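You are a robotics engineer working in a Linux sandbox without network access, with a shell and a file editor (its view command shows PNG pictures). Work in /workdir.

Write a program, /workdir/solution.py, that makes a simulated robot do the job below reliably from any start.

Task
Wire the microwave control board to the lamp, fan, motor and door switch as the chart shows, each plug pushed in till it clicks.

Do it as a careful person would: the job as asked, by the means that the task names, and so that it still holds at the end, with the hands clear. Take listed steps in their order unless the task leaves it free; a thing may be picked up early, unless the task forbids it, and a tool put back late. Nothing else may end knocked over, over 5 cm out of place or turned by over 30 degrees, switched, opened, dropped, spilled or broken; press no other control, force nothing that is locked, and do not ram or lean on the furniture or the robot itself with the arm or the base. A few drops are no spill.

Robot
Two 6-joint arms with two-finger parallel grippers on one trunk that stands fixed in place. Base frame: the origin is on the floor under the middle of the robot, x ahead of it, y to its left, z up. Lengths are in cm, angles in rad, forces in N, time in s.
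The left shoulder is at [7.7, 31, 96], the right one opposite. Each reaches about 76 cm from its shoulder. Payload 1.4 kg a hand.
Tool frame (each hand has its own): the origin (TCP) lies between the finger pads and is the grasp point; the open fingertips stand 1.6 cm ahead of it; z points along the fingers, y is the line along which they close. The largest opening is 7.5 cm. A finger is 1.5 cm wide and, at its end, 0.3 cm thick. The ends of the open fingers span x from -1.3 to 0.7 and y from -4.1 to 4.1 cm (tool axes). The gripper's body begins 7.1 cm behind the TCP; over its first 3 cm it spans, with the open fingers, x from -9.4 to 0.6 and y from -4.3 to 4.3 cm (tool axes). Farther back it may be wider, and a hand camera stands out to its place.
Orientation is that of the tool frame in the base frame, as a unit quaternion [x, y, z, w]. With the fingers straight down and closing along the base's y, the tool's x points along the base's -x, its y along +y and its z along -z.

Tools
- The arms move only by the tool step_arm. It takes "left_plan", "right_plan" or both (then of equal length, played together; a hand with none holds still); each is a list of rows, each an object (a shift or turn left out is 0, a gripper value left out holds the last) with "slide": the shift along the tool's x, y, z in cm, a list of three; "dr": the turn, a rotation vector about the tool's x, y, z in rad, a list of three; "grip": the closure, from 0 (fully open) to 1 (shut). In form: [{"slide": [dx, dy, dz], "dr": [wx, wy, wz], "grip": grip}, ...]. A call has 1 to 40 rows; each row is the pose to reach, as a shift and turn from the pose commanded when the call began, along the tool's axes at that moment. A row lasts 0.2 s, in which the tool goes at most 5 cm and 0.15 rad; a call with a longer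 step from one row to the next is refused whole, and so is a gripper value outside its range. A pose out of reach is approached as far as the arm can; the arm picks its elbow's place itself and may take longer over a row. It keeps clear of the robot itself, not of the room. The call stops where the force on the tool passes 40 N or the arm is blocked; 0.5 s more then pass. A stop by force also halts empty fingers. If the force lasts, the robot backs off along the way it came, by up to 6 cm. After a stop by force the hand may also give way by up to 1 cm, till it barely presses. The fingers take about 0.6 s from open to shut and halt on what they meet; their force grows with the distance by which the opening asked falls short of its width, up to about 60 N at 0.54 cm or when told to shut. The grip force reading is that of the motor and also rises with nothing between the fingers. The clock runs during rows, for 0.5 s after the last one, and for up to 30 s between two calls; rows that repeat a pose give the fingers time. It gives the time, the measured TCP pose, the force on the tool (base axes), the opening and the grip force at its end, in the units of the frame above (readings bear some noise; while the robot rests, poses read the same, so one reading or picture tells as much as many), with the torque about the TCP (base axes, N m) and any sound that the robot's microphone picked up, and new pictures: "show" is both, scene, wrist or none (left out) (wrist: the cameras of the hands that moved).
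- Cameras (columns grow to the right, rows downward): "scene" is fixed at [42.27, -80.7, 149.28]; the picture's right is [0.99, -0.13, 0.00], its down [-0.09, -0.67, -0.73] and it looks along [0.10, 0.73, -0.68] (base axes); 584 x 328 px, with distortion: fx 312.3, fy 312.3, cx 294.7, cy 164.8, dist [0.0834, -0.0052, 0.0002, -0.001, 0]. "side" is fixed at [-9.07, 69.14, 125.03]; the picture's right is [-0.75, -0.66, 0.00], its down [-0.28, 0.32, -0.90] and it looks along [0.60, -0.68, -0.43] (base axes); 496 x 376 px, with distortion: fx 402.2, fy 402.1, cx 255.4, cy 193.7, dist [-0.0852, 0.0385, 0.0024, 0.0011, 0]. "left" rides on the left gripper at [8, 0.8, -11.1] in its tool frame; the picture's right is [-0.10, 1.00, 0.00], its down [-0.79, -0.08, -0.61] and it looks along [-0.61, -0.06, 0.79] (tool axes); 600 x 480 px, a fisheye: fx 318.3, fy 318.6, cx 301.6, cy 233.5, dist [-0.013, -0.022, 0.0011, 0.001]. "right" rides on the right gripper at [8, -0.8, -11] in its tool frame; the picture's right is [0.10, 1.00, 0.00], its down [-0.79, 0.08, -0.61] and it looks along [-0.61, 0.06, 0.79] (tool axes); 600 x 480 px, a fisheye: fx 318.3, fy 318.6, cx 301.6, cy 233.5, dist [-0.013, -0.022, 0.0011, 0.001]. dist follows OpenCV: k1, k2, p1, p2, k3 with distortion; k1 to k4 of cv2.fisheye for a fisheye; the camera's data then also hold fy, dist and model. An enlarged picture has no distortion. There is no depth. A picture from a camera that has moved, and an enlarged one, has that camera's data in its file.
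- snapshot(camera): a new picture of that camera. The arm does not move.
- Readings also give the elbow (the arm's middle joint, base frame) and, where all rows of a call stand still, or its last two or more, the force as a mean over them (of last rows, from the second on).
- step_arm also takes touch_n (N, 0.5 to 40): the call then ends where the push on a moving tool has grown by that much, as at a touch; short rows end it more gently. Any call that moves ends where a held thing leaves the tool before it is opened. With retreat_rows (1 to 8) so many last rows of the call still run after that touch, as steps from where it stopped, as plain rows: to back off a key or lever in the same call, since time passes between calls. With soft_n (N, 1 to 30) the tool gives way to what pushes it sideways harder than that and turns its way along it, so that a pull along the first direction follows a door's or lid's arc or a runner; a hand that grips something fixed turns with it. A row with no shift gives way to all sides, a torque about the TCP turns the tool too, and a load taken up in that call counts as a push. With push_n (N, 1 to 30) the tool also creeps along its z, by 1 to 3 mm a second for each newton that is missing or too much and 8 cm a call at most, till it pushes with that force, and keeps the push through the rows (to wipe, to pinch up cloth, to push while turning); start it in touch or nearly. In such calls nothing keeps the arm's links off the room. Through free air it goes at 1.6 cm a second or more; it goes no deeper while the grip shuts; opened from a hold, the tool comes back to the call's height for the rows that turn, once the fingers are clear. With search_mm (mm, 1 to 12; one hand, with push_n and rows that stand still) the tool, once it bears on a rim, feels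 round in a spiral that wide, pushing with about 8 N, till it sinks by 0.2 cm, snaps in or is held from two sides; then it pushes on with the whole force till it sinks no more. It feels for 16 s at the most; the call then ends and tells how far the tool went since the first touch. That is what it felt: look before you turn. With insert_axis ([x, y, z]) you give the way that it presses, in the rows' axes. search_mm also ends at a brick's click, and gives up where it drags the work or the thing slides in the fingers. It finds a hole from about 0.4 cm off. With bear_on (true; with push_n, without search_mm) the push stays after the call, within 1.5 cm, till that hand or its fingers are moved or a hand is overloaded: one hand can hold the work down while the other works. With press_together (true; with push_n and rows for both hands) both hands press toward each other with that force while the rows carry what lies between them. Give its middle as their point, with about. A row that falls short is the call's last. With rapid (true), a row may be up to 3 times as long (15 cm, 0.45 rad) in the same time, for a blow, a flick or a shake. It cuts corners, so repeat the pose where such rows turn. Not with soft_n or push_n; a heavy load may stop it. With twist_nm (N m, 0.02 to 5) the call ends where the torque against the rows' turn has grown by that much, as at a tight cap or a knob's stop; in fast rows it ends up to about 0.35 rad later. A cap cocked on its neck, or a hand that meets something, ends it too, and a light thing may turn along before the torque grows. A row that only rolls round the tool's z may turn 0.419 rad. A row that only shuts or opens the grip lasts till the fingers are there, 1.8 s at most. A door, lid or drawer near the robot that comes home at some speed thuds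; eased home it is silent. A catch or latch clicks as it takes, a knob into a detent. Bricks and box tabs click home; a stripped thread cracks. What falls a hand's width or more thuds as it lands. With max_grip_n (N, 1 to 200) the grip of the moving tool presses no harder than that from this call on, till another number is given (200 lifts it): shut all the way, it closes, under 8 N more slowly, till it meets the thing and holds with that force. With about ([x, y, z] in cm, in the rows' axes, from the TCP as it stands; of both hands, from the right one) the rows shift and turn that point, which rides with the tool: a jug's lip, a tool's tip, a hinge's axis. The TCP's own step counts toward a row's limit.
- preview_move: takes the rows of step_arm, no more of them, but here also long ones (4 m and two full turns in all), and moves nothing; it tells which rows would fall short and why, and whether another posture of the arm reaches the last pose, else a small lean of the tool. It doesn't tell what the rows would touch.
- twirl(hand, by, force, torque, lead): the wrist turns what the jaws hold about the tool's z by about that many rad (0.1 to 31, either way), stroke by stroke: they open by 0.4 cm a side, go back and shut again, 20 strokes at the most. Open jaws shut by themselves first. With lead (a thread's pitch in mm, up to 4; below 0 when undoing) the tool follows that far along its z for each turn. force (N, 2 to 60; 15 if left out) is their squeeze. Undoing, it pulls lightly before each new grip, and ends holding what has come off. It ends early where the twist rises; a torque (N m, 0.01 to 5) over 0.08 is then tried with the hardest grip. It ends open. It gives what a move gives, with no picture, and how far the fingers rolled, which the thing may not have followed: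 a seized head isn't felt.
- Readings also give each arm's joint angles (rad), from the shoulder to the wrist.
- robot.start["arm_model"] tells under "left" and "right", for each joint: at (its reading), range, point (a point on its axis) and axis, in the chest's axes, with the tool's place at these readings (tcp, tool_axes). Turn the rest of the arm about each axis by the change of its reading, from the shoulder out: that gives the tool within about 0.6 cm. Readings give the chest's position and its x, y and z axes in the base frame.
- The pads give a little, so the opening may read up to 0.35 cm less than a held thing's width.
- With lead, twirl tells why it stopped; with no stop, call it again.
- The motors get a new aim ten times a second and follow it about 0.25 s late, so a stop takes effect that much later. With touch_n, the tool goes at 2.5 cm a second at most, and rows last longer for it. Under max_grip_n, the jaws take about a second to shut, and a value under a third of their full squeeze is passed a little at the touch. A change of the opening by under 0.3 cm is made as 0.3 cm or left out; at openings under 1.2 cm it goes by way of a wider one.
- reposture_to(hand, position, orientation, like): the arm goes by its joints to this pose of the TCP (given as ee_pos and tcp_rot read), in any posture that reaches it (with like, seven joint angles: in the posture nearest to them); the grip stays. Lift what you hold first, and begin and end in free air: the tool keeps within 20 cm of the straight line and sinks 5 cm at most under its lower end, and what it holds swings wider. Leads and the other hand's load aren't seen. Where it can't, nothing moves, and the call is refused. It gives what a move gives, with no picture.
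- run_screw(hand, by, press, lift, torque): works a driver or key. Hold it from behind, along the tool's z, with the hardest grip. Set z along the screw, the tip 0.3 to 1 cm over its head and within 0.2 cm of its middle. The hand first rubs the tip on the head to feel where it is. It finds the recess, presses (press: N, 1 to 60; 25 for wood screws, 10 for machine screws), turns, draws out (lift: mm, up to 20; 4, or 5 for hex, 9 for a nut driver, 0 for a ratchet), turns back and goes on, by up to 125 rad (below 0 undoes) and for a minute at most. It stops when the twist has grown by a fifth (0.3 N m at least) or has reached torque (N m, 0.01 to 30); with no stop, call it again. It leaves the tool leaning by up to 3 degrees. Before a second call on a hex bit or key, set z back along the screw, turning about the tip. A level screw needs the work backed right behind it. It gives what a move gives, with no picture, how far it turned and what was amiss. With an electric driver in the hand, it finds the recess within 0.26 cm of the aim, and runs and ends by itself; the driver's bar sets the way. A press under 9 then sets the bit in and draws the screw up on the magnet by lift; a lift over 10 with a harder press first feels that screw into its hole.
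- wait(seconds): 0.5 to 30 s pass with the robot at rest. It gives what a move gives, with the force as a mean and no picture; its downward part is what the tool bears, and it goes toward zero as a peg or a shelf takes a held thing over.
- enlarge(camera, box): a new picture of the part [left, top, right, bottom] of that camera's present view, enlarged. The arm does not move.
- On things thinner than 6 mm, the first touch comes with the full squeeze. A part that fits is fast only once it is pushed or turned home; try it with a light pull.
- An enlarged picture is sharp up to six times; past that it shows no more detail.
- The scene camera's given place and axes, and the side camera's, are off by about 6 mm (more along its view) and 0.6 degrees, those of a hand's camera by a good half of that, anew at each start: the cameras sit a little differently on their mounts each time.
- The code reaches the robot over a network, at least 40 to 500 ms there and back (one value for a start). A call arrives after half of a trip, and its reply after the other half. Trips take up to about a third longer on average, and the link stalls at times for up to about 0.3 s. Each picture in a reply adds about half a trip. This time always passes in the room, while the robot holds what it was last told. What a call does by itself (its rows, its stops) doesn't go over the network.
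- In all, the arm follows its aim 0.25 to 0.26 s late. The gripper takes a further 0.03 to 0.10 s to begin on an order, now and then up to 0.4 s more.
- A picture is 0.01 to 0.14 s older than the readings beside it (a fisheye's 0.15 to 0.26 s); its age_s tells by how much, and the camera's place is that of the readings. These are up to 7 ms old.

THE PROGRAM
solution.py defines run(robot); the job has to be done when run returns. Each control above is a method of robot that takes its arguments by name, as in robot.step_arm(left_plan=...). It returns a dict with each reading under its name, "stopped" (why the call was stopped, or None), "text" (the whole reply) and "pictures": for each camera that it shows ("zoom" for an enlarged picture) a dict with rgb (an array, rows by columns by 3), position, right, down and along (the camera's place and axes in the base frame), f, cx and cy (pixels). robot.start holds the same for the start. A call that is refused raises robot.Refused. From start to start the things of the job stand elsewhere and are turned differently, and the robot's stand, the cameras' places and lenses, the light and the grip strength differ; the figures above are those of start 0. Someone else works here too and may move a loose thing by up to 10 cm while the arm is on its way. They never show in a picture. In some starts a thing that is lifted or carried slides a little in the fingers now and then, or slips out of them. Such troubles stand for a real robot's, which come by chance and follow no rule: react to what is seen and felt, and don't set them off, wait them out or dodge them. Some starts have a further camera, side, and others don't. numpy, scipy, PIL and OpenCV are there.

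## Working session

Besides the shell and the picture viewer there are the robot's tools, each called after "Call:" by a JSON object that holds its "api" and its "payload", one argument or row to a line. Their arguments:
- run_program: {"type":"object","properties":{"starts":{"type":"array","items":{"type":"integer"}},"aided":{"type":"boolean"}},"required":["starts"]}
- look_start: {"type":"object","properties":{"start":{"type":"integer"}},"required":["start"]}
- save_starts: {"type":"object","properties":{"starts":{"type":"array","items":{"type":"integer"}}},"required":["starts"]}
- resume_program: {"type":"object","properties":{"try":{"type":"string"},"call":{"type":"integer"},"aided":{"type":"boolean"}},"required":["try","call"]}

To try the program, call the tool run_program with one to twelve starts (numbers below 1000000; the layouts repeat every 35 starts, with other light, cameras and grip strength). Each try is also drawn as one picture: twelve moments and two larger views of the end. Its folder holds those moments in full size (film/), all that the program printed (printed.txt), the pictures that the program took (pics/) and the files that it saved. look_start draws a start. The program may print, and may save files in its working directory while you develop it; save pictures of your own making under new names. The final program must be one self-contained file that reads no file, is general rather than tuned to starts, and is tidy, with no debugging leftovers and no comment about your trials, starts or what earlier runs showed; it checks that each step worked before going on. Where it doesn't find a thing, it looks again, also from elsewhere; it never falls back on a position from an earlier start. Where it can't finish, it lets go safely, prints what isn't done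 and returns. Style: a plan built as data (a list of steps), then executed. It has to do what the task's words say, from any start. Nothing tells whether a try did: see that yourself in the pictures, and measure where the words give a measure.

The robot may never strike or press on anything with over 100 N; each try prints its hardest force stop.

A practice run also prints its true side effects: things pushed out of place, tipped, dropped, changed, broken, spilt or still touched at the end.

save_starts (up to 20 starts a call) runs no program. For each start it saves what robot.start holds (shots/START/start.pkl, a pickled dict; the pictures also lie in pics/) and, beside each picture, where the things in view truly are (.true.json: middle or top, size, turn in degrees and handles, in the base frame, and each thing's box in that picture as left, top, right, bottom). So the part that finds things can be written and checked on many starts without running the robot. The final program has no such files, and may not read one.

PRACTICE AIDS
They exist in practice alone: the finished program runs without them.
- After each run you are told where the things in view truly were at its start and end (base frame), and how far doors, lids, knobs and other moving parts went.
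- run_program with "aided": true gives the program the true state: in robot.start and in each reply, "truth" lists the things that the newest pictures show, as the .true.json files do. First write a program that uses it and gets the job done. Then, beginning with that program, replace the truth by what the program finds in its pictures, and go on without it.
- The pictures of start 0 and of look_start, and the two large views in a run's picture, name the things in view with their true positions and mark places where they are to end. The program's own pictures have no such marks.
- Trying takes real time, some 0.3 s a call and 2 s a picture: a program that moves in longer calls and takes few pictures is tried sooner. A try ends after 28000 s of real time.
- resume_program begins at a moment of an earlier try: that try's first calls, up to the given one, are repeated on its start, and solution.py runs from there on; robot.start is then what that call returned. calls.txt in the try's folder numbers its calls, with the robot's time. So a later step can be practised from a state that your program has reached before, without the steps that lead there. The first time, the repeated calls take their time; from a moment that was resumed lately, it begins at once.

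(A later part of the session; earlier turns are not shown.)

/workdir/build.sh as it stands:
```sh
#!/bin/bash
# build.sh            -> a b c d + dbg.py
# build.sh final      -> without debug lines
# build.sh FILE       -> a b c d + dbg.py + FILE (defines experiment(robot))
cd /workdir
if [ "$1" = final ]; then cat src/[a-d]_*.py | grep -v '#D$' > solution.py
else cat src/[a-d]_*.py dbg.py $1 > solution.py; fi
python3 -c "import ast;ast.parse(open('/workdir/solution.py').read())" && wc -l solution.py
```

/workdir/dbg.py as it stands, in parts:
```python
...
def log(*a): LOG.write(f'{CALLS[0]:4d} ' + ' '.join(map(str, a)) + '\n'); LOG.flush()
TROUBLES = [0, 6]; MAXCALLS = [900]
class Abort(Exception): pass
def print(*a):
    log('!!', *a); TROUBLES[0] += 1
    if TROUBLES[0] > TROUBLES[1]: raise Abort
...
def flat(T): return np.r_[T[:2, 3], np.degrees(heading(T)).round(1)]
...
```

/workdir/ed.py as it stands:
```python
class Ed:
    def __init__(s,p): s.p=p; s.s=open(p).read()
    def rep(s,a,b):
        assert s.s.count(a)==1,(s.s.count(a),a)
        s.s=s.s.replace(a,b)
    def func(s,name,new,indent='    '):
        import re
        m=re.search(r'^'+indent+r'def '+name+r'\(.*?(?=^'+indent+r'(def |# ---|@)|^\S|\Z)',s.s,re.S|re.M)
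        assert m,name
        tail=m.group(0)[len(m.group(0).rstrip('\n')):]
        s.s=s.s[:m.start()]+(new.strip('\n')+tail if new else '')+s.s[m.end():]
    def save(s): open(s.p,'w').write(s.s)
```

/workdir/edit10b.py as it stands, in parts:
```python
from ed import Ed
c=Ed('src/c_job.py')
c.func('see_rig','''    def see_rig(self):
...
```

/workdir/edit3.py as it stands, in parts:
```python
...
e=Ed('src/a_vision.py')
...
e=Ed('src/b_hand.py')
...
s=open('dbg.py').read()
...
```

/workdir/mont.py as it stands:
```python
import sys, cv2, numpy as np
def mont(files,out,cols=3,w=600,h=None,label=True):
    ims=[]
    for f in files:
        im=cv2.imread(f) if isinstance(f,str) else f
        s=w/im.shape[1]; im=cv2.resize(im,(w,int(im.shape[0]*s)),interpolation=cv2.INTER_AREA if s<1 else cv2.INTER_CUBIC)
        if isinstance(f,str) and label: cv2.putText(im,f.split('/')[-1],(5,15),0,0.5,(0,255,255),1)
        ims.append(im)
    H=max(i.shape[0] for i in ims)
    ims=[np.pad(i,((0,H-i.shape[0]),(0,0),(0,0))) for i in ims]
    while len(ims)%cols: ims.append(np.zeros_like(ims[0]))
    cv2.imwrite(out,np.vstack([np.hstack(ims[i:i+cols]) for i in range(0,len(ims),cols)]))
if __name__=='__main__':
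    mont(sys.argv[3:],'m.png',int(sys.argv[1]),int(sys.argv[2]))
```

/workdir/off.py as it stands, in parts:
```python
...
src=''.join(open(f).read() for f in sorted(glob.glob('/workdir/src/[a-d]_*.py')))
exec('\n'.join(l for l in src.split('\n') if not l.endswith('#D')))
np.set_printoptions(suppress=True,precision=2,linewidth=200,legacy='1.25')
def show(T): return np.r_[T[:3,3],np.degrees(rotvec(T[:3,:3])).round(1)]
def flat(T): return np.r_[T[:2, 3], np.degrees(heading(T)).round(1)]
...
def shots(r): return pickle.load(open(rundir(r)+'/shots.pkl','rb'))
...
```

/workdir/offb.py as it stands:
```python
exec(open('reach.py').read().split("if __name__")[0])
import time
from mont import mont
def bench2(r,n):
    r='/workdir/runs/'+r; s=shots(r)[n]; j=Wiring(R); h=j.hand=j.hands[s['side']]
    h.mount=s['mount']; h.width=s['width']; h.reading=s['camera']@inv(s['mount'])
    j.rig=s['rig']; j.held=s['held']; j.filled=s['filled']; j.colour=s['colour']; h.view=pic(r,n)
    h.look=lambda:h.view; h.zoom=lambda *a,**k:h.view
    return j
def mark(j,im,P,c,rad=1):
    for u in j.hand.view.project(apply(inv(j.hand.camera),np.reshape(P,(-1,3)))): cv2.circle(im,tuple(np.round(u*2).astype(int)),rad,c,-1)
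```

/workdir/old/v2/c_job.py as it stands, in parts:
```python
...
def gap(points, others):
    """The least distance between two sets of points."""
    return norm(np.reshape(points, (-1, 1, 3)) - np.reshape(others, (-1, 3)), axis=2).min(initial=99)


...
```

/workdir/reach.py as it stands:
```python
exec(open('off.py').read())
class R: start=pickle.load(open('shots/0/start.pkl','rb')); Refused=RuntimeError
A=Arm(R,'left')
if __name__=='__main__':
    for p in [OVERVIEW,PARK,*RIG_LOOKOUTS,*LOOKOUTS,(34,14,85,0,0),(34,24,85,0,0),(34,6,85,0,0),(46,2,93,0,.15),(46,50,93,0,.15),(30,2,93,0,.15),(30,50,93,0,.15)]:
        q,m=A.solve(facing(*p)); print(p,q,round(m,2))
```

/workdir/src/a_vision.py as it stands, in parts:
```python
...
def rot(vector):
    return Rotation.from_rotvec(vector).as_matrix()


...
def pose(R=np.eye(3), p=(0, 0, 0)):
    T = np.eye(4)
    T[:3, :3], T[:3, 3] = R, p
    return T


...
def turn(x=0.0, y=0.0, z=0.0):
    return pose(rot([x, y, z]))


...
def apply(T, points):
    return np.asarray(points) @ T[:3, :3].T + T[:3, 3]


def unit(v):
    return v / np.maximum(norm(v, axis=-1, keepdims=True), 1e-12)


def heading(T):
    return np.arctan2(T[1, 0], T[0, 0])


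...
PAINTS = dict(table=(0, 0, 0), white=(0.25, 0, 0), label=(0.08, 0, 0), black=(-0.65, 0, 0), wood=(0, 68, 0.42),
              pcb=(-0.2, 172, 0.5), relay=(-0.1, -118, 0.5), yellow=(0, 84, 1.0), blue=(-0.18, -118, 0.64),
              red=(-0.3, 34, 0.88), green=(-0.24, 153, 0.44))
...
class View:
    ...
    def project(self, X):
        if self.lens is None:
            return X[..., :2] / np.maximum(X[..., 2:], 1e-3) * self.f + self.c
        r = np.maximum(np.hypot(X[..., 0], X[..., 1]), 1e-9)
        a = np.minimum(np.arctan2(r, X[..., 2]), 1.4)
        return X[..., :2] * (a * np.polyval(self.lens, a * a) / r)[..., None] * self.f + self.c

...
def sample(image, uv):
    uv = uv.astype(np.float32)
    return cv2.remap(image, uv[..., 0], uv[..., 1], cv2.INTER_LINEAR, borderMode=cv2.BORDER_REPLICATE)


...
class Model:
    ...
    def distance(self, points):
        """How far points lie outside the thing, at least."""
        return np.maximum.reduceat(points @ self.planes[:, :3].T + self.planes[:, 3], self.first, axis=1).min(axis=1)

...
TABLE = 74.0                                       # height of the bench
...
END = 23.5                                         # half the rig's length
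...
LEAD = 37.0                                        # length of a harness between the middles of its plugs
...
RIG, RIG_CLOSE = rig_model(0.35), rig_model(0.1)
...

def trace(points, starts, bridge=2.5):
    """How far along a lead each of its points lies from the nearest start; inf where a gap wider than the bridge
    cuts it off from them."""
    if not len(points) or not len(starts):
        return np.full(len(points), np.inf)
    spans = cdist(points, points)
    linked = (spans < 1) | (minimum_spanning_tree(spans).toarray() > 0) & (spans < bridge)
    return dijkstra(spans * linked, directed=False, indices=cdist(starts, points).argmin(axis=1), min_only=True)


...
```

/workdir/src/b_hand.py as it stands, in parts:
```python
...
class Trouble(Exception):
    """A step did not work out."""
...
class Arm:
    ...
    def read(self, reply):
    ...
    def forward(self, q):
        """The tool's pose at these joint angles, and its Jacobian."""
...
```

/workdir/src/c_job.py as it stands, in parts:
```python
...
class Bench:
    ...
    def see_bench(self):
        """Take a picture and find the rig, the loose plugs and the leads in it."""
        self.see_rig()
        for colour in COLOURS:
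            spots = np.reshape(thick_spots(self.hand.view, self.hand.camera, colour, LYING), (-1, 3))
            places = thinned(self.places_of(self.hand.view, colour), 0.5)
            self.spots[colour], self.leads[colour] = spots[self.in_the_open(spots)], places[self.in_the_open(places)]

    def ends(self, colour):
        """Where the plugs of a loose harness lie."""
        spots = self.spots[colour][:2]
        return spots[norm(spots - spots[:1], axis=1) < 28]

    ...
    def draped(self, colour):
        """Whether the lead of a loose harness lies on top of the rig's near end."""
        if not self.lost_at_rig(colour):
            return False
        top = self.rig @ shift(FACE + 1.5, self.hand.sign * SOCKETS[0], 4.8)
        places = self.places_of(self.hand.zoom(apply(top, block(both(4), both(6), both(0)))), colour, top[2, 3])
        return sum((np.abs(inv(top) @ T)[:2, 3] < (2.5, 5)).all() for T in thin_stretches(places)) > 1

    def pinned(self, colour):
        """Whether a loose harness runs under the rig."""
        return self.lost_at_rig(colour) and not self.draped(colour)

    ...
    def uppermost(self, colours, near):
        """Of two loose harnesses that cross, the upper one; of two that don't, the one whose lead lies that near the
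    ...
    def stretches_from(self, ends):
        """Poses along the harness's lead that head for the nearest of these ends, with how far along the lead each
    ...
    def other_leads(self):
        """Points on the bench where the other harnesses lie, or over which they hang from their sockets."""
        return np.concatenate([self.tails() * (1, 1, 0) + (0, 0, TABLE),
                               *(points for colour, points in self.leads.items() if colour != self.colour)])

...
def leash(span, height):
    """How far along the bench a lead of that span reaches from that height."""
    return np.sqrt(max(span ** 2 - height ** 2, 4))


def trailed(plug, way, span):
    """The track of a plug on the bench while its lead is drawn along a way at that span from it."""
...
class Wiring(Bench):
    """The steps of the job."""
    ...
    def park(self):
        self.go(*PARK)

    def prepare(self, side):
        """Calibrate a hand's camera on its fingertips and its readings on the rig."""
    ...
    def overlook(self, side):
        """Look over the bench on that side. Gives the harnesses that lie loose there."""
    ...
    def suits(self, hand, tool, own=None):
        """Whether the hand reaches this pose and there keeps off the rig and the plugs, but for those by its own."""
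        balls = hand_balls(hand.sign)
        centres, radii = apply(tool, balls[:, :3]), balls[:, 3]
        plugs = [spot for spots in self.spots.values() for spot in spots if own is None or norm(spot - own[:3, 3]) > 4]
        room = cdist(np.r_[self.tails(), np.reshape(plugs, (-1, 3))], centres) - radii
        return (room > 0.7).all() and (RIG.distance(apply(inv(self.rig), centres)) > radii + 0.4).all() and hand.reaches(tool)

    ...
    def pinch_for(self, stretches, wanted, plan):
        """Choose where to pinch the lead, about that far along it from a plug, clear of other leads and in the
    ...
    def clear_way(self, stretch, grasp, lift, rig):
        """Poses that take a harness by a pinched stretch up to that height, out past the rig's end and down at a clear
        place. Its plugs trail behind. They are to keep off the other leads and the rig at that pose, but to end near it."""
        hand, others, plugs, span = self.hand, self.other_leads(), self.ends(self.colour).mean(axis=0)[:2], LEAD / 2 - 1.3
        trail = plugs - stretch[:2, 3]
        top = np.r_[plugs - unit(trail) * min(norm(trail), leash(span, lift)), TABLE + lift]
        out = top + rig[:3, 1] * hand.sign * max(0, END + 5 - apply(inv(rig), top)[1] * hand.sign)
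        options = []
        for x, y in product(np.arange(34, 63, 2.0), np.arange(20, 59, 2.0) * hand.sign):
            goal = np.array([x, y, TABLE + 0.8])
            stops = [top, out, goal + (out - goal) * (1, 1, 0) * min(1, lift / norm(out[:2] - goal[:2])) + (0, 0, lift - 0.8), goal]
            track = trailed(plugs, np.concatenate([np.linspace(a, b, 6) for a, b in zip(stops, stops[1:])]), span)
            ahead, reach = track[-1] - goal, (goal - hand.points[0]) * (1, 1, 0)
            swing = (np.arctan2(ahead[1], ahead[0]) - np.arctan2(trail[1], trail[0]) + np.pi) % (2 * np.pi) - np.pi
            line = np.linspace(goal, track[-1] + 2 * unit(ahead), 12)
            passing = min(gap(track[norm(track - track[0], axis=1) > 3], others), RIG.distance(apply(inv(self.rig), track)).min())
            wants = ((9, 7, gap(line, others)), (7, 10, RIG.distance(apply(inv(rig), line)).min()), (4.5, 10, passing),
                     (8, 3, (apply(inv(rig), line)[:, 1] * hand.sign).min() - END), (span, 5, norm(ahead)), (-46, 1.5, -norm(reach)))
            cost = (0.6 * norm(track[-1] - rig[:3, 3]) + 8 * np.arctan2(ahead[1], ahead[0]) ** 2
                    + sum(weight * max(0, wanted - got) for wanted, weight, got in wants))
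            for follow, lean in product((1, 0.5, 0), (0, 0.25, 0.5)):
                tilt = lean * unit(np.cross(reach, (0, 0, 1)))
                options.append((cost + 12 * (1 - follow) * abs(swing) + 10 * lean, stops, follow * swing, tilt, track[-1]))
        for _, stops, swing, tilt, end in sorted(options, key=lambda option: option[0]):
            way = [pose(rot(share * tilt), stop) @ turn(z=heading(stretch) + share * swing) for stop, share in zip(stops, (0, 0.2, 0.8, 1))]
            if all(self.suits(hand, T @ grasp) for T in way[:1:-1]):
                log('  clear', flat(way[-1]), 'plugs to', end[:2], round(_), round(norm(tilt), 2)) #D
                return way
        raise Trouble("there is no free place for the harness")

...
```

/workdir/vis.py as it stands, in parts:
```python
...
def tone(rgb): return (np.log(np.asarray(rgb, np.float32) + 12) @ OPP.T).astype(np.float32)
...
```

View /workdir/m.png

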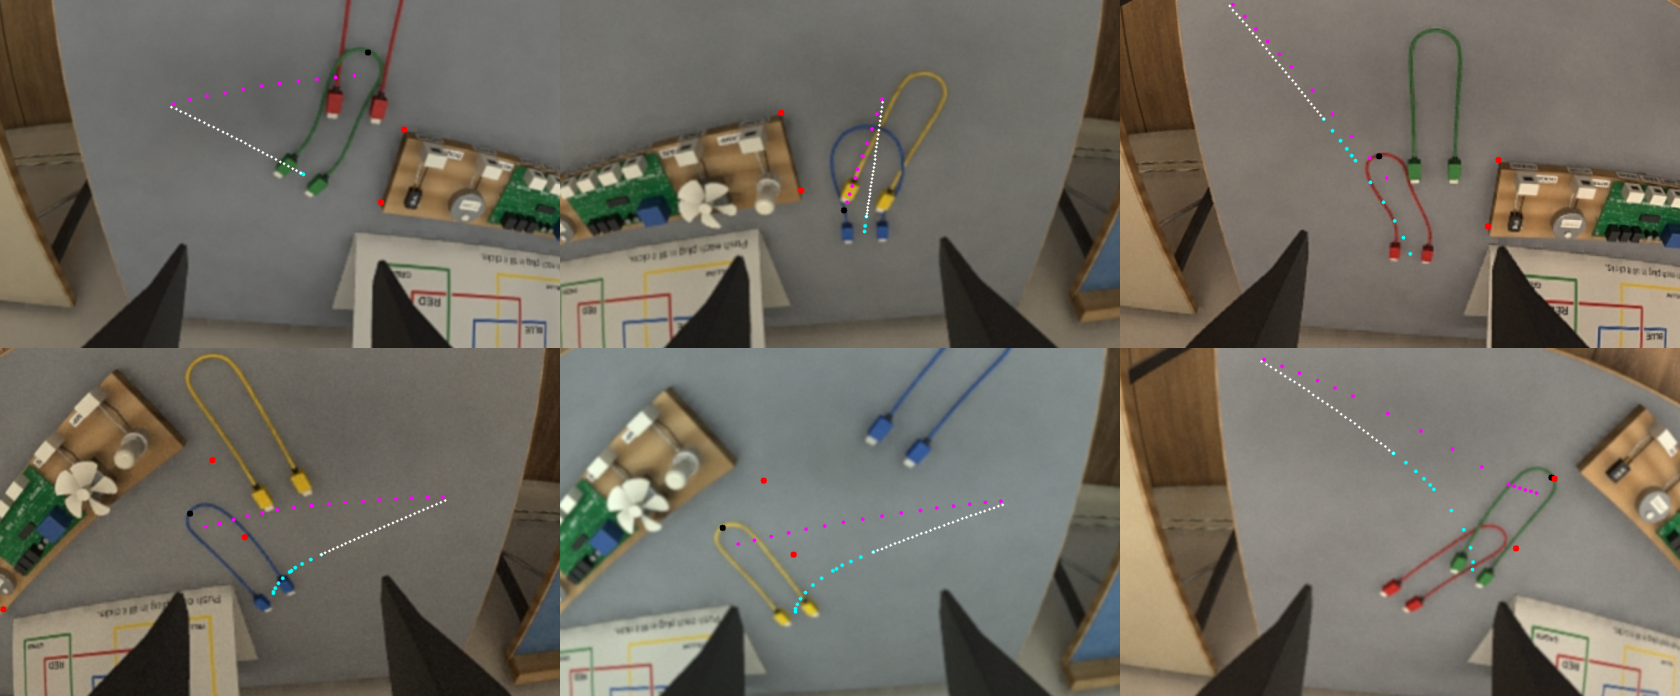

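```bash
cd /workdir && cat > t17.py <<'EOF'
exec(open("offb.py").read())
# first overview picture per side in each recent run: hue/chroma of leads and tracing length
seen={}
for d in sorted(glob.glob('/workdir/runs/03[2-5]_*')):
    r=os.path.basename(d)
    try: S=shots(d)
    except Exception: continue
    for side in ('right','left'):
        ks=[k for k,s in sorted(S.items()) if s['side']==side and s['camera'][2,3]>112 and s['rig'] is not None and not s['filled']]
        if not ks: continue
        try: j=bench2(r,ks[0])
        except Exception as e: print(r,e); continue
        if j.hand.view.lens is None: continue
        j.see_bench(); out=[]
        for c in (('yellow','blue') if side=='left' else ('green','red')):
            lead=j.leads[c]; e=j.ends(c)
            if not len(e): out.append(f'{c} none'); continue
            al=trace(lead,e[:1],1.3); al2=trace(lead,e[:1])
            P=lead[(al2<LEAD+5)&(cdist(lead,e).min(axis=1)>3)]
            uv=j.hand.view.project(apply(inv(j.hand.camera),P))
            t=sample(j.hand.view.tone,uv[None])[0] if len(P) else np.zeros((1,3))
            ch=np.hypot(t[:,1],t[:,2]); k=ch>=np.median(ch)
            out.append(f'{c:6s} {len(e)} {al[al<99].max(initial=0):4.0f}/{al2[al2<99].max(initial=0):3.0f} hue {np.degrees(np.arctan2(t[k,2],t[k,1])).mean()-PAINTS[c][1]:4.0f} ch {ch[k].mean()/PAINTS[c][2]:.2f}')
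        print(f'{r:13s} {int(r.split("start")[1])%35:2d}',' | '.join(out))
EOF
python3 t17.py | sort -k3,3 -s | cut -c5- | head -90
```

```text
start83 [Errno 2] No such file or directory: '/workdir/runs/032_start83/pics/000_scene.json'
start14   14 green  2   40/ 40 hue   -3 ch 0.49 | red    2   39/ 39 hue   -2 ch 0.60
start23   23 green  2   40/ 40 hue   -2 ch 0.47 | red    1   36/ 36 hue   -1 ch 0.49
start25   25 green  2   40/ 40 hue   -2 ch 0.53 | red    2   40/ 40 hue   -1 ch 0.43
start32   32 green  2   12/ 12 hue   -5 ch 0.45 | red    2   39/ 39 hue   -1 ch 0.54
start33   33 green  2   39/ 39 hue   -2 ch 0.57 | red    2    9/  9 hue   -1 ch 0.44
start7     7 green  2   40/ 40 hue   -2 ch 0.53 | red    2   40/ 40 hue   -1 ch 0.47
start13   13 green  2    5/ 20 hue   -3 ch 0.45 | red    2   15/ 40 hue   -1 ch 0.42
start14   14 green  2   40/ 40 hue   -3 ch 0.49 | red    2   39/ 39 hue   -1 ch 0.61
start16   16 green  2    4/ 39 hue   -2 ch 0.54 | red    2   28/ 40 hue   -1 ch 0.58
start23   23 green  2   40/ 40 hue   -3 ch 0.46 | red    1   36/ 36 hue   -1 ch 0.48
start24   24 green  2   40/ 40 hue   -2 ch 0.55 | red    2    4/ 16 hue   -1 ch 0.57
start30   30 green  2   40/ 40 hue   -2 ch 0.43 | red    2   29/ 29 hue   -1 ch 0.40
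start32   32 green  2   12/ 12 hue   -4 ch 0.47 | red    2   39/ 39 hue   -1 ch 0.55
start7     7 green  2   40/ 40 hue   -2 ch 0.53 | red    2   40/ 40 hue   -2 ch 0.47
start108   3 green  2   39/ 39 hue   -2 ch 0.52 | red    2   13/ 13 hue   -0 ch 0.62
start112   7 green  2   40/ 40 hue   -2 ch 0.45 | red    2   40/ 40 hue   -2 ch 0.41
start118  13 green  2    4/  4 hue   -4 ch 0.43 | red    2   15/ 40 hue   -1 ch 0.38
start119  14 green  2   40/ 40 hue   -2 ch 0.55 | red    2   39/ 39 hue   -1 ch 0.68
start127  22 green  2   39/ 39 hue   -6 ch 0.47 | red    2   27/ 27 hue   -0 ch 0.44
start128  23 green  2   40/ 40 hue   -3 ch 0.43 | red    1   36/ 36 hue   -2 ch 0.45
start129  24 green  2    6/ 40 hue   -3 ch 0.60 | red    2    4/ 17 hue   -0 ch 0.64
start130  25 green  2   40/ 40 hue   -3 ch 0.63 | red    2   41/ 41 hue   -0 ch 0.52
start132  27 green  2    3/ 40 hue   -4 ch 0.53 | red    2   40/ 40 hue    1 ch 0.58
start137  32 green  2   12/ 12 hue   -3 ch 0.47 | red    2   39/ 39 hue   -1 ch 0.54
start138  33 green  2   39/ 39 hue   -1 ch 0.44 | red    2    9/  9 hue    2 ch 0.35
start139  34 green  2   40/ 40 hue   -4 ch 0.49 | red    2   40/ 40 hue   -1 ch 0.60
start14   14 yellow 2    9/ 12 hue   -7 ch 0.37 | blue   2   14/ 14 hue    8 ch 0.50
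start23   23 yellow 1   12/ 12 hue   -4 ch 0.50 | blue   2   41/ 41 hue    5 ch 0.52
start25   25 yellow 2   39/ 39 hue   -5 ch 0.46 | blue   2   11/ 11 hue   10 ch 0.34
start32   32 yellow 2   39/ 39 hue   -4 ch 0.48 | blue   2   15/ 40 hue    7 ch 0.47
start33   33 yellow 2   40/ 40 hue   -5 ch 0.48 | blue   2   21/ 41 hue    9 ch 0.39
start7     7 yellow 2    7/  7 hue   -6 ch 0.39 | blue   1   37/ 37 hue    7 ch 0.46
start13   13 yellow 2   41/ 41 hue   -5 ch 0.42 | blue   2   40/ 40 hue    7 ch 0.46
start14   14 yellow 2    9/  9 hue   -7 ch 0.38 | blue   2   15/ 15 hue    8 ch 0.49
start16   16 yellow 2   41/ 41 hue   -4 ch 0.51 | blue   2   40/ 40 hue    5 ch 0.58
start23   23 yellow 1   12/ 12 hue   -4 ch 0.52 | blue   2   41/ 41 hue    5 ch 0.53
start24   24 yellow 2    8/ 22 hue   -4 ch 0.56 | blue   2   15/ 39 hue    7 ch 0.50
start30   30 yellow 2   40/ 40 hue   -5 ch 0.46 | blue   2   39/ 39 hue    7 ch 0.49
start32   32 yellow 2   39/ 39 hue   -5 ch 0.48 | blue   2   14/ 40 hue    7 ch 0.46
start7     7 yellow 2    8/ 12 hue   -5 ch 0.41 | blue   1   37/ 37 hue    7 ch 0.46
start108   3 yellow 2   32/ 40 hue   -5 ch 0.47 | blue   2    3/  3 hue  118 ch 0.00
start112   7 yellow 2    7/  7 hue   -6 ch 0.39 | blue   1   40/ 40 hue    7 ch 0.47
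start118  13 yellow 2   41/ 41 hue   -6 ch 0.41 | blue   2   39/ 39 hue    7 ch 0.47
start119  14 yellow 2    7/ 13 hue   -7 ch 0.37 | blue   2   15/ 15 hue    8 ch 0.48
start127  22 yellow 2   40/ 40 hue   -5 ch 0.45 | blue   2   40/ 40 hue    6 ch 0.54
start128  23 yellow 1   12/ 12 hue   -5 ch 0.49 | blue   2   41/ 41 hue    7 ch 0.47
start129  24 yellow 2   39/ 39 hue   -4 ch 0.56 | blue   2   15/ 40 hue    7 ch 0.51
start130  25 yellow 2   39/ 39 hue   -4 ch 0.54 | blue   2    9/  9 hue    7 ch 0.41
start132  27 yellow 2   41/ 41 hue   -4 ch 0.48 | blue   2   41/ 41 hue    7 ch 0.49
start137  32 yellow 2   39/ 39 hue   -4 ch 0.49 | blue   2   40/ 40 hue    6 ch 0.50
start138  33 yellow 2   40/ 40 hue   -4 ch 0.52 | blue   2   17/ 41 hue    9 ch 0.41
start139  34 yellow 2   10/ 10 hue   -6 ch 0.39 | blue   2   11/ 11 hue    8 ch 0.48
```

```bash
cd /workdir && cat > t15.py <<'EOF'
exec(open("offb.py").read())
j=bench2('035_start108',15); v=j.hand.view
print(v.grey)
for row in (105,115,130,140,150,160):
    seg=v.tone[row,285:360]
    ch=np.hypot(seg[:,1],seg[:,2]); hue=np.degrees(np.arctan2(seg[:,2],seg[:,1]))
    print(row,' '.join(f'{i}:{l:.2f}/{h:.0f}/{c:.2f}' for i,(l,h,c) in enumerate(zip(seg[:,0],hue,ch)) if c>0.1 and h<0))
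    print('   bg',np.median(seg,axis=0))
EOF
python3 t15.py
```

```text
[2.86 0.01 0.05]
105 18:-0.15/-108/0.14 19:-0.19/-110/0.21 20:-0.23/-111/0.29 21:-0.25/-112/0.34 22:-0.25/-112/0.36 23:-0.23/-111/0.35 24:-0.21/-111/0.31 25:-0.19/-111/0.26 26:-0.16/-112/0.21 27:-0.14/-110/0.16 28:-0.14/-108/0.13 48:-0.21/-109/0.15 49:-0.24/-109/0.24 50:-0.27/-109/0.29 51:-0.29/-110/0.31 52:-0.29/-110/0.30 53:-0.26/-109/0.26 54:-0.22/-109/0.20 55:-0.17/-109/0.14
   bg [-0.12 -0.   -0.01]
115 10:-0.15/-110/0.19 11:-0.23/-111/0.29 12:-0.24/-112/0.33 13:-0.19/-111/0.26 14:-0.13/-108/0.15 59:-0.12/-108/0.17 60:-0.19/-109/0.27 61:-0.25/-110/0.34 62:-0.22/-109/0.29 63:-0.14/-108/0.17
   bg [-0.07  0.    0.01]
130 6:-0.08/-105/0.13 7:-0.17/-109/0.26 8:-0.21/-111/0.33 9:-0.16/-111/0.26 10:-0.09/-108/0.14 63:-0.12/-108/0.17 64:-0.22/-111/0.28 65:-0.24/-112/0.22
   bg [-0.03  0.    0.01]
140 7:-0.11/-108/0.14 8:-0.19/-109/0.27 9:-0.24/-110/0.34 10:-0.19/-111/0.26 11:-0.12/-110/0.13 65:-0.17/-108/0.12 66:-0.12/-108/0.13
   bg [-0.04  0.    0.01]
150 10:-0.14/-107/0.17 11:-0.24/-108/0.26 12:-0.27/-109/0.26 13:-0.22/-108/0.16 61:-0.23/-109/0.21 62:-0.23/-110/0.30 63:-0.16/-109/0.25 64:-0.08/-107/0.14
   bg [-0.05  0.01  0.01]
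160 
   bg [-0.03  0.01  0.01]
```

```bash
cd /workdir && sed -i 's/def trace(points, starts, bridge=2.5)/def trace(points, starts, bridge=4.0)/' src/a_vision.py && python3 t17.py | sort -k3,3 -s | cut -c5- | awk '{print $1,$2,$3,$5,$6, "|", $(NF-7),$(NF-6),$(NF-5),$(NF-4)}' | grep -v -E " (39|40|41)/ (39|40|41) \| .* (39|40|41)/ (39|40|41)$" | sort -k2,2n -s| column -c 200 ; python3 t13.py 035_start108:15:blue:10 035_start129:7:green:10 035_start132:7:red:10
```

```text
## 035_start108:15:blue:10 [53.06  3.78  2.  ] [[66.0, 38.0], [66.0, 33.0]] handy True in False
[ 49.54  34.83 -71.  ] [-0.  -8.6 -0. ] [[52.0, 35.0, -71.0], [52.0, 35.0, -73.0], [52.0, 35.0, -79.0], [46.0, 38.0, -80.0]] 0.4
## 035_start129:7:green:10 [51.09  2.36 -0.5 ] [[55.0, -32.0], [54.0, -27.0]] handy True in False
[ 38.08 -31.87 -33.3 ] [-0.  -8.6 -0. ] [[41.0, -31.0, -33.0], [41.0, -31.0, -36.0], [41.0, -31.0, -44.0], [38.0, -28.0, -47.0]] 0.3
## 035_start132:7:red:10 [54.09 -7.57  9.2 ] [[61.0, -49.0], [63.0, -45.0]] handy True in False
[ 46.16 -41.89 -76.9 ] [-0.  -8.6 -0. ] [[49.0, -43.0, -77.0], [49.0, -43.0, -69.0], [48.0, -44.0, -44.0], [46.0, -54.0, -36.0]] 0.4bash: column: command not found
```

View /workdir/m.png

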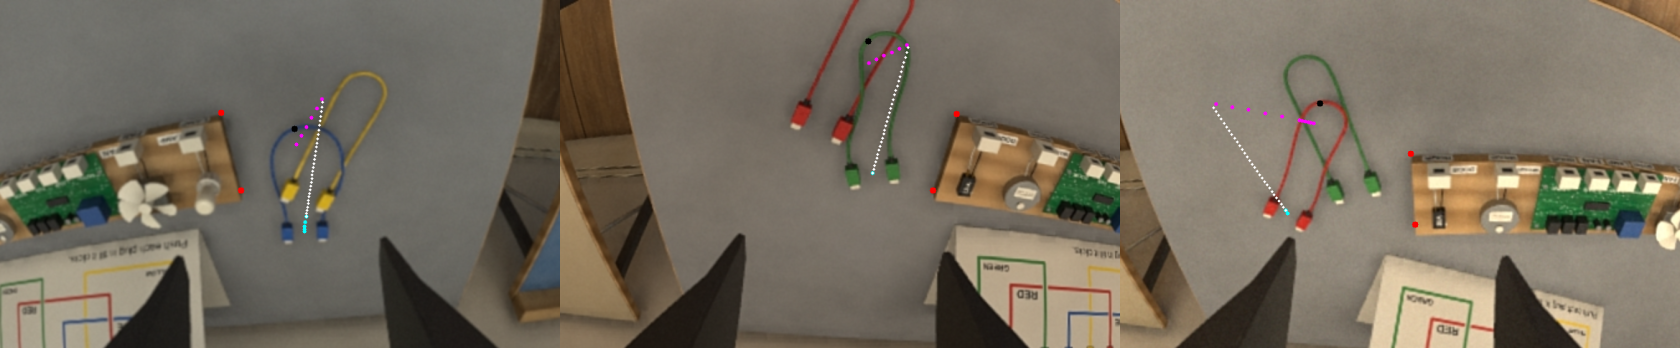

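```bash
cd /workdir && cat > t18.py <<'EOF'
src0=open('off.py').read().replace("exec('\\n'.join(l for l in src.split('\\n') if not l.endswith('#D')))","")
exec(open("offb.py").read())
import inspect,textwrap,re
code=open('src/c_job.py').read()
f=textwrap.dedent(re.search(r'    def clear_way.*?(?=\n    # ---)',code,re.S).group(0))
f=f.replace("            for follow, lean in","            pass\n            for follow, lean in") if 0 else f
f=f.replace("        for follow, lean in","        TAB[(x,y)]=(cost,[round(w*max(0,a-b)) for a,w,b in wants])\n        for follow, lean in")
f=f.replace("        if all(self.suits","        OUT.append((round(_),stops[-1][:2],round(np.degrees(swing)),round(norm(tilt),2),[self.suits(hand,T@grasp) for T in way[:1:-1]],TAB[tuple(stops[-1][:2])][1]))\n        if all(self.suits")
exec(f); Wiring.clear_way=clear_way; TAB={}; OUT=[]
def log(*a): print('   ',*a)
Wiring.use=lambda s,h:setattr(s,'hand',h)
r,n,col,lift=sys.argv[1].split(':'); j=bench2(r,int(n)); j.see_bench(); j.colour=col
stretch,grasp,way=j.pinch_for(j.stretches_from(j.ends(col)),LEAD/2,lambda s,g,_:j.clear_way(s,g,int(lift),j.rig))
for o in OUT[:6]+OUT[-2:]: print(o)
s=j.hand.sign
for x in range(34,63,4): print(x,' '.join(f'{TAB[(x,y*s)][0]:4.0f}' for y in range(22,59,4)))
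for k in ((54,54),(50,58),(58,50),(34,54),(34,22)): print(k,TAB[(k[0],k[1]*s)])
EOF
python3 t18.py 035_start108:15:blue:10; python3 t18.py 035_start129:7:green:10
```

```text
      clear [ 46.   38.  -80.5] plugs to [62.98 35.37] 81 0.0
(81, array([46., 38.]), -9, 0.0, [True, True], [58, 0, 0, 2, 0, 0])
(81, array([46., 38.]), -9, 0.0, [True, True], [58, 0, 0, 2, 0, 0])
34  179  167  144  117  119  120  111  116  127  128
38  209  191  161  121  117  111  113  120  127  125
42  233  206  169  120  111  113  118  123  125  122
46  233  212  155   83   81  115  123  126  129  124
50  206  180  141   92   86   86   87  130  135  132
54  187  191  164  117  111  110  103   96  138  143
58  196  201  185  144  139  135  121  104  125  144
62  173  175  181  163  166  152  133  115  104  137
(54, 54) (138.16566796039623, [58, 0, 37, 0, 0, 11])
(50, 58) (131.67972482124588, [49, 0, 40, 0, 0, 9])
(58, 50) (104.40925820766932, [51, 0, 0, 8, 2, 15])
(34, 54) (127.37761753077017, [60, 0, 40, 0, 0, 0])
(34, 22) (178.98366204701915, [26, 58, 40, 38, 0, 0])
      clear [ 38.  -28.  -46.8] plugs to [ 54.38 -29.35] 77 0.0
(77, array([ 38., -28.]), -14, 0.0, [True, True], [51, 0, 0, 3, 4, 0])
(77, array([ 38., -28.]), -14, 0.0, [True, True], [51, 0, 0, 3, 4, 0])
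34  106   92   88   96  110  123  127  128  132  113
38  109   85   82   81   81  106  127  131  135  128
42  134  104   98  101   95   87  113  132  136  138
46  160  121  110  120  116  105   86  118  132  144
50  179  137  128  144  131  108   90  102  125  132
54  206  171  152  154  134  115   97   94  116  121
58  222  206  197  157  138  119  101   94  111  112
62  212  204  188  158  137  119   98  102  106  104
(54, 54) (116.41318546801301, [43, 0, 18, 0, 0, 11])
(50, 58) (131.9943527736794, [49, 0, 29, 0, 0, 9])
(58, 50) (93.70354688089209, [32, 0, 1, 0, 0, 15])
(34, 54) (132.397042289603, [59, 0, 40, 0, 0, 0])
(34, 22) (105.67571014892886, [34, 29, 3, 21, 0, 0])
```

```bash
cd /workdir && cat > edit11.py <<'EOF'
from ed import Ed
c=Ed('src/c_job.py')
c.func('clear_way','''    def clear_way(self, stretch, grasp, lift, rig):
        """Poses that take a harness by a pinched stretch up to that height, out past the rig's end and down at a clear
        place, straight or from behind. Its plugs trail after it. They are to keep off the other leads and the rig at
        that pose, but to end near the rig and to point forward."""
        hand, others, plugs, span = self.hand, self.other_leads(), self.ends(self.colour).mean(axis=0)[:2], LEAD / 2 - 1.3
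        trail = plugs - stretch[:2, 3]
        top = np.r_[plugs - unit(trail) * min(norm(trail), leash(span, lift)), TABLE + lift]
        out = top + rig[:3, 1] * hand.sign * max(0, END + 5 - apply(inv(rig), top)[1] * hand.sign)
        options = []
        for x, y, bow in product(np.arange(34, 63, 2.0), np.arange(20, 59, 2.0) * hand.sign, (0, 8, 14)):
            run = (bow, 0) if bow else (out[:2] - (x, y)) * min(1, lift / norm(out[:2] - (x, y)))
            stops = np.array([top, out, (x + run[0], y + run[1], TABLE + lift), (x, y, TABLE + 0.8)])
            track = trailed(plugs, np.concatenate(np.linspace(stops[:-1], stops[1:], 6, axis=1)), span)
            ahead, reach = track[-1] - stops[-1], (stops[-1] - hand.points[0]) * (1, 1, 0)
            swing = (np.arctan2(ahead[1], ahead[0]) - np.arctan2(trail[1], trail[0]) + np.pi) % (2 * np.pi) - np.pi
            line = np.linspace(stops[-1], track[-1] + 2 * unit(ahead), 12)
            gaps = cdist(line, others).min(axis=1, initial=9)
            passing = min(gap(track[norm(track - track[0], axis=1) > 3], others), RIG.distance(apply(inv(self.rig), track)).min())
            needs = ((gaps.min(), 7, 6), (gaps.mean(), 9, 12), (passing, 4.5, 10), (RIG.distance(apply(inv(rig), line)).min(), 7, 10),
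                     ((apply(inv(rig), line)[:, 1] * hand.sign).min(), END + 8, 3), (norm(ahead), span, 5), (46, norm(reach), 1.5))
            cost = (0.6 * norm(track[-1] - rig[:3, 3]) + 8 * np.arctan2(ahead[1], ahead[0]) ** 2 + 0.3 * bow
                    + sum(weight * max(0, least - has) for has, least, weight in needs))
            options += [(cost + 12 * (1 - follow) * abs(swing) + 20 * lean, stops, follow * swing, lean * unit(np.cross(reach, (0, 0, 1))))
                        for follow, lean in product((1, 0.5, 0), (0, 0.25, 0.5))]
        for cost, stops, swing, tilt in sorted(options, key=lambda option: option[0]):
            way = [pose(rot(lean * tilt), stop) @ turn(z=heading(stretch) + share * swing)
                   for stop, share, lean in zip(stops, (0, 0.2, 0.8, 1), (0, 0.5, 1, norm(stops[-1] - hand.points[0]) > 50))]
            if all(self.suits(hand, T @ grasp) for T in way[:1:-1]):
                log('  clear', flat(way[-2]), flat(way[-1]), round(cost), round(norm(tilt), 2)) #D
                return way
        raise Trouble("there is no free place for the harness")
''')
c.save()
EOF
python3 edit11.py; cat > exp_over.py <<'EOF'
def experiment(robot):
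    job = Wiring(robot)
    for side in ("right", "left"):
        job.prepare(side); here = job.overlook(side)
        log('OVER', side, here, [job.pinned(c) for c in here], [job.draped(c) for c in here], job.uppermost(here, 2.2))
    job.park()
EOF
./build.sh exp_over.py; python3 t13.py 035_start108:15:blue:10 035_start129:7:green:10 035_start132:7:red:10 035_start108:7:green:10 035_start130:76:blue:10:54 035_start119:72:yellow:10:50
```

```text
1763 solution.py
## 035_start108:15:blue:10 [53.06  3.78  2.  ] [[66.0, 38.0], [66.0, 33.0]] handy True in False
[ 49.54  34.83 -71.  ] [-0.  -8.6 -0. ] [[52.0, 35.0, -71.0], [52.0, 35.0, -70.0], [60.0, 58.0, -69.0], [46.0, 58.0, -69.0]] 1.3
## 035_start129:7:green:10 [51.09  2.36 -0.5 ] [[55.0, -32.0], [54.0, -27.0]] handy True in False
[ 38.08 -31.87 -33.3 ] [-0.  -8.6 -0. ] [[41.0, -31.0, -33.0], [41.0, -31.0, -24.0], [60.0, -56.0, 6.0], [46.0, -56.0, 15.0]] 0.8
## 035_start132:7:red:10 [54.09 -7.57  9.2 ] [[61.0, -49.0], [63.0, -45.0]] handy True in False
[ 46.16 -41.89 -76.9 ] [-0.  -8.6 -0. ] [[49.0, -43.0, -77.0], [49.0, -43.0, -69.0], [44.0, -58.0, -45.0], [36.0, -58.0, -38.0]] 0.8
## 035_start108:7:green:10 [52.01  3.71  0.8 ] [[56.0, -29.0], [53.0, -33.0]] handy True in False
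[  37.92  -26.06 -104.8 ] [-0.  -8.6 -0. ] [[41.0, -27.0, -105.0], [41.0, -27.0, -92.0], [48.0, -48.0, -56.0], [40.0, -48.0, -43.0]] 0.7
## 035_start130:76:blue:10:54 [55.09  3.27  9.5 ] [[68.0, 28.0], [65.0, 32.0]] handy False in True
[ 52.16  21.41 -37.9 ] [-0.  -8.6 -0. ] [[55.0, 23.0, -38.0], [53.0, 32.0, -44.0], [48.0, 54.0, -61.0], [34.0, 54.0, -67.0]] 1.5
## 035_start119:72:yellow:10:50 [56.1   2.05  7.2 ] [[68.0, 27.0], [70.0, 22.0]] handy False in True
[ 53.13  18.17 -61.3 ] [-0.  -8.6 -0. ] [[56.0, 19.0, -61.0], [55.0, 31.0, -61.0], [54.0, 58.0, -61.0], [40.0, 58.0, -61.0]] 2.5
```

View /workdir/m.png

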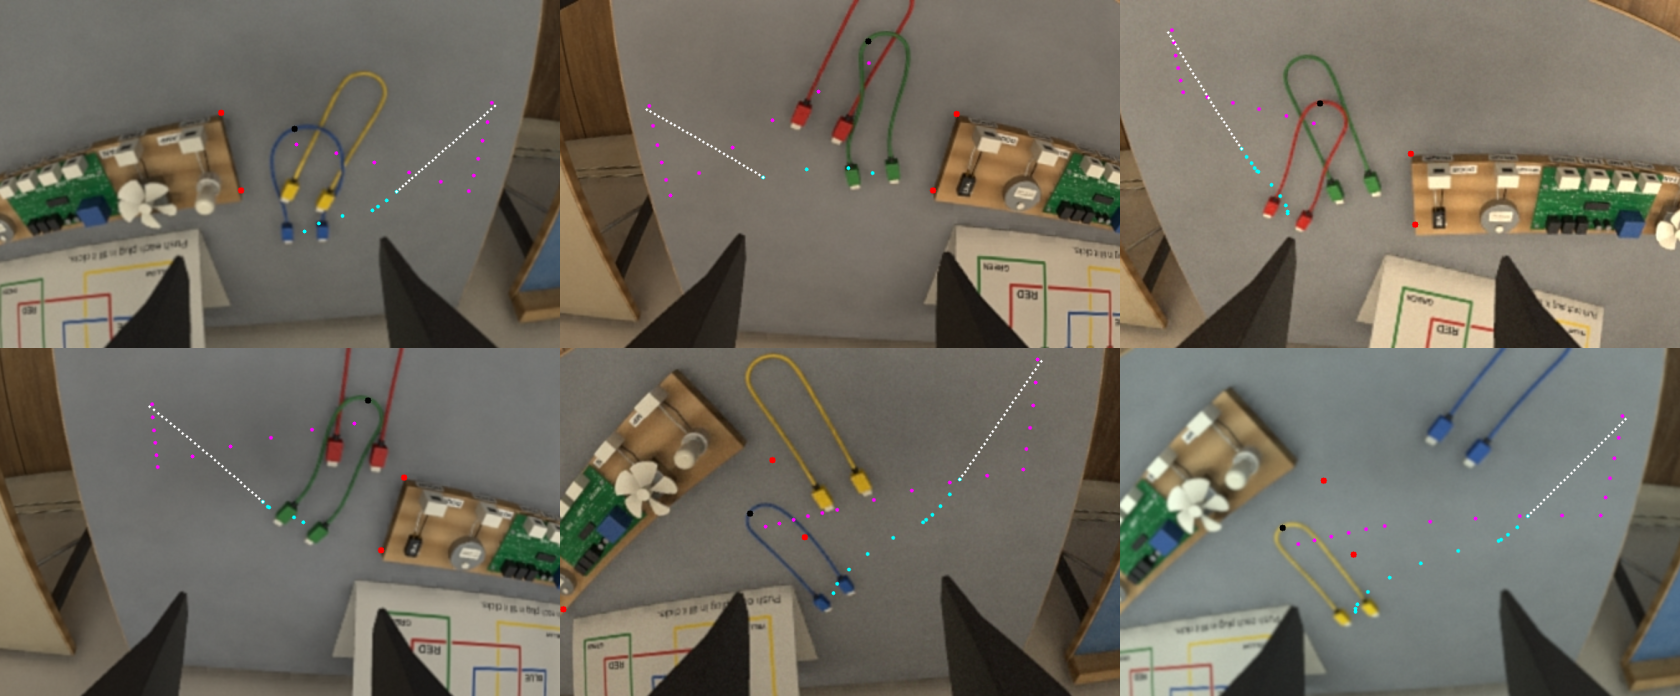

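```bash
cd /workdir && sed -i 's/TROUBLES = \[0, 6\]; MAXCALLS = \[900\]/TROUBLES = [0, 8]; MAXCALLS = [950]/' dbg.py && ./build.sh
```

```text
1757 solution.py
```

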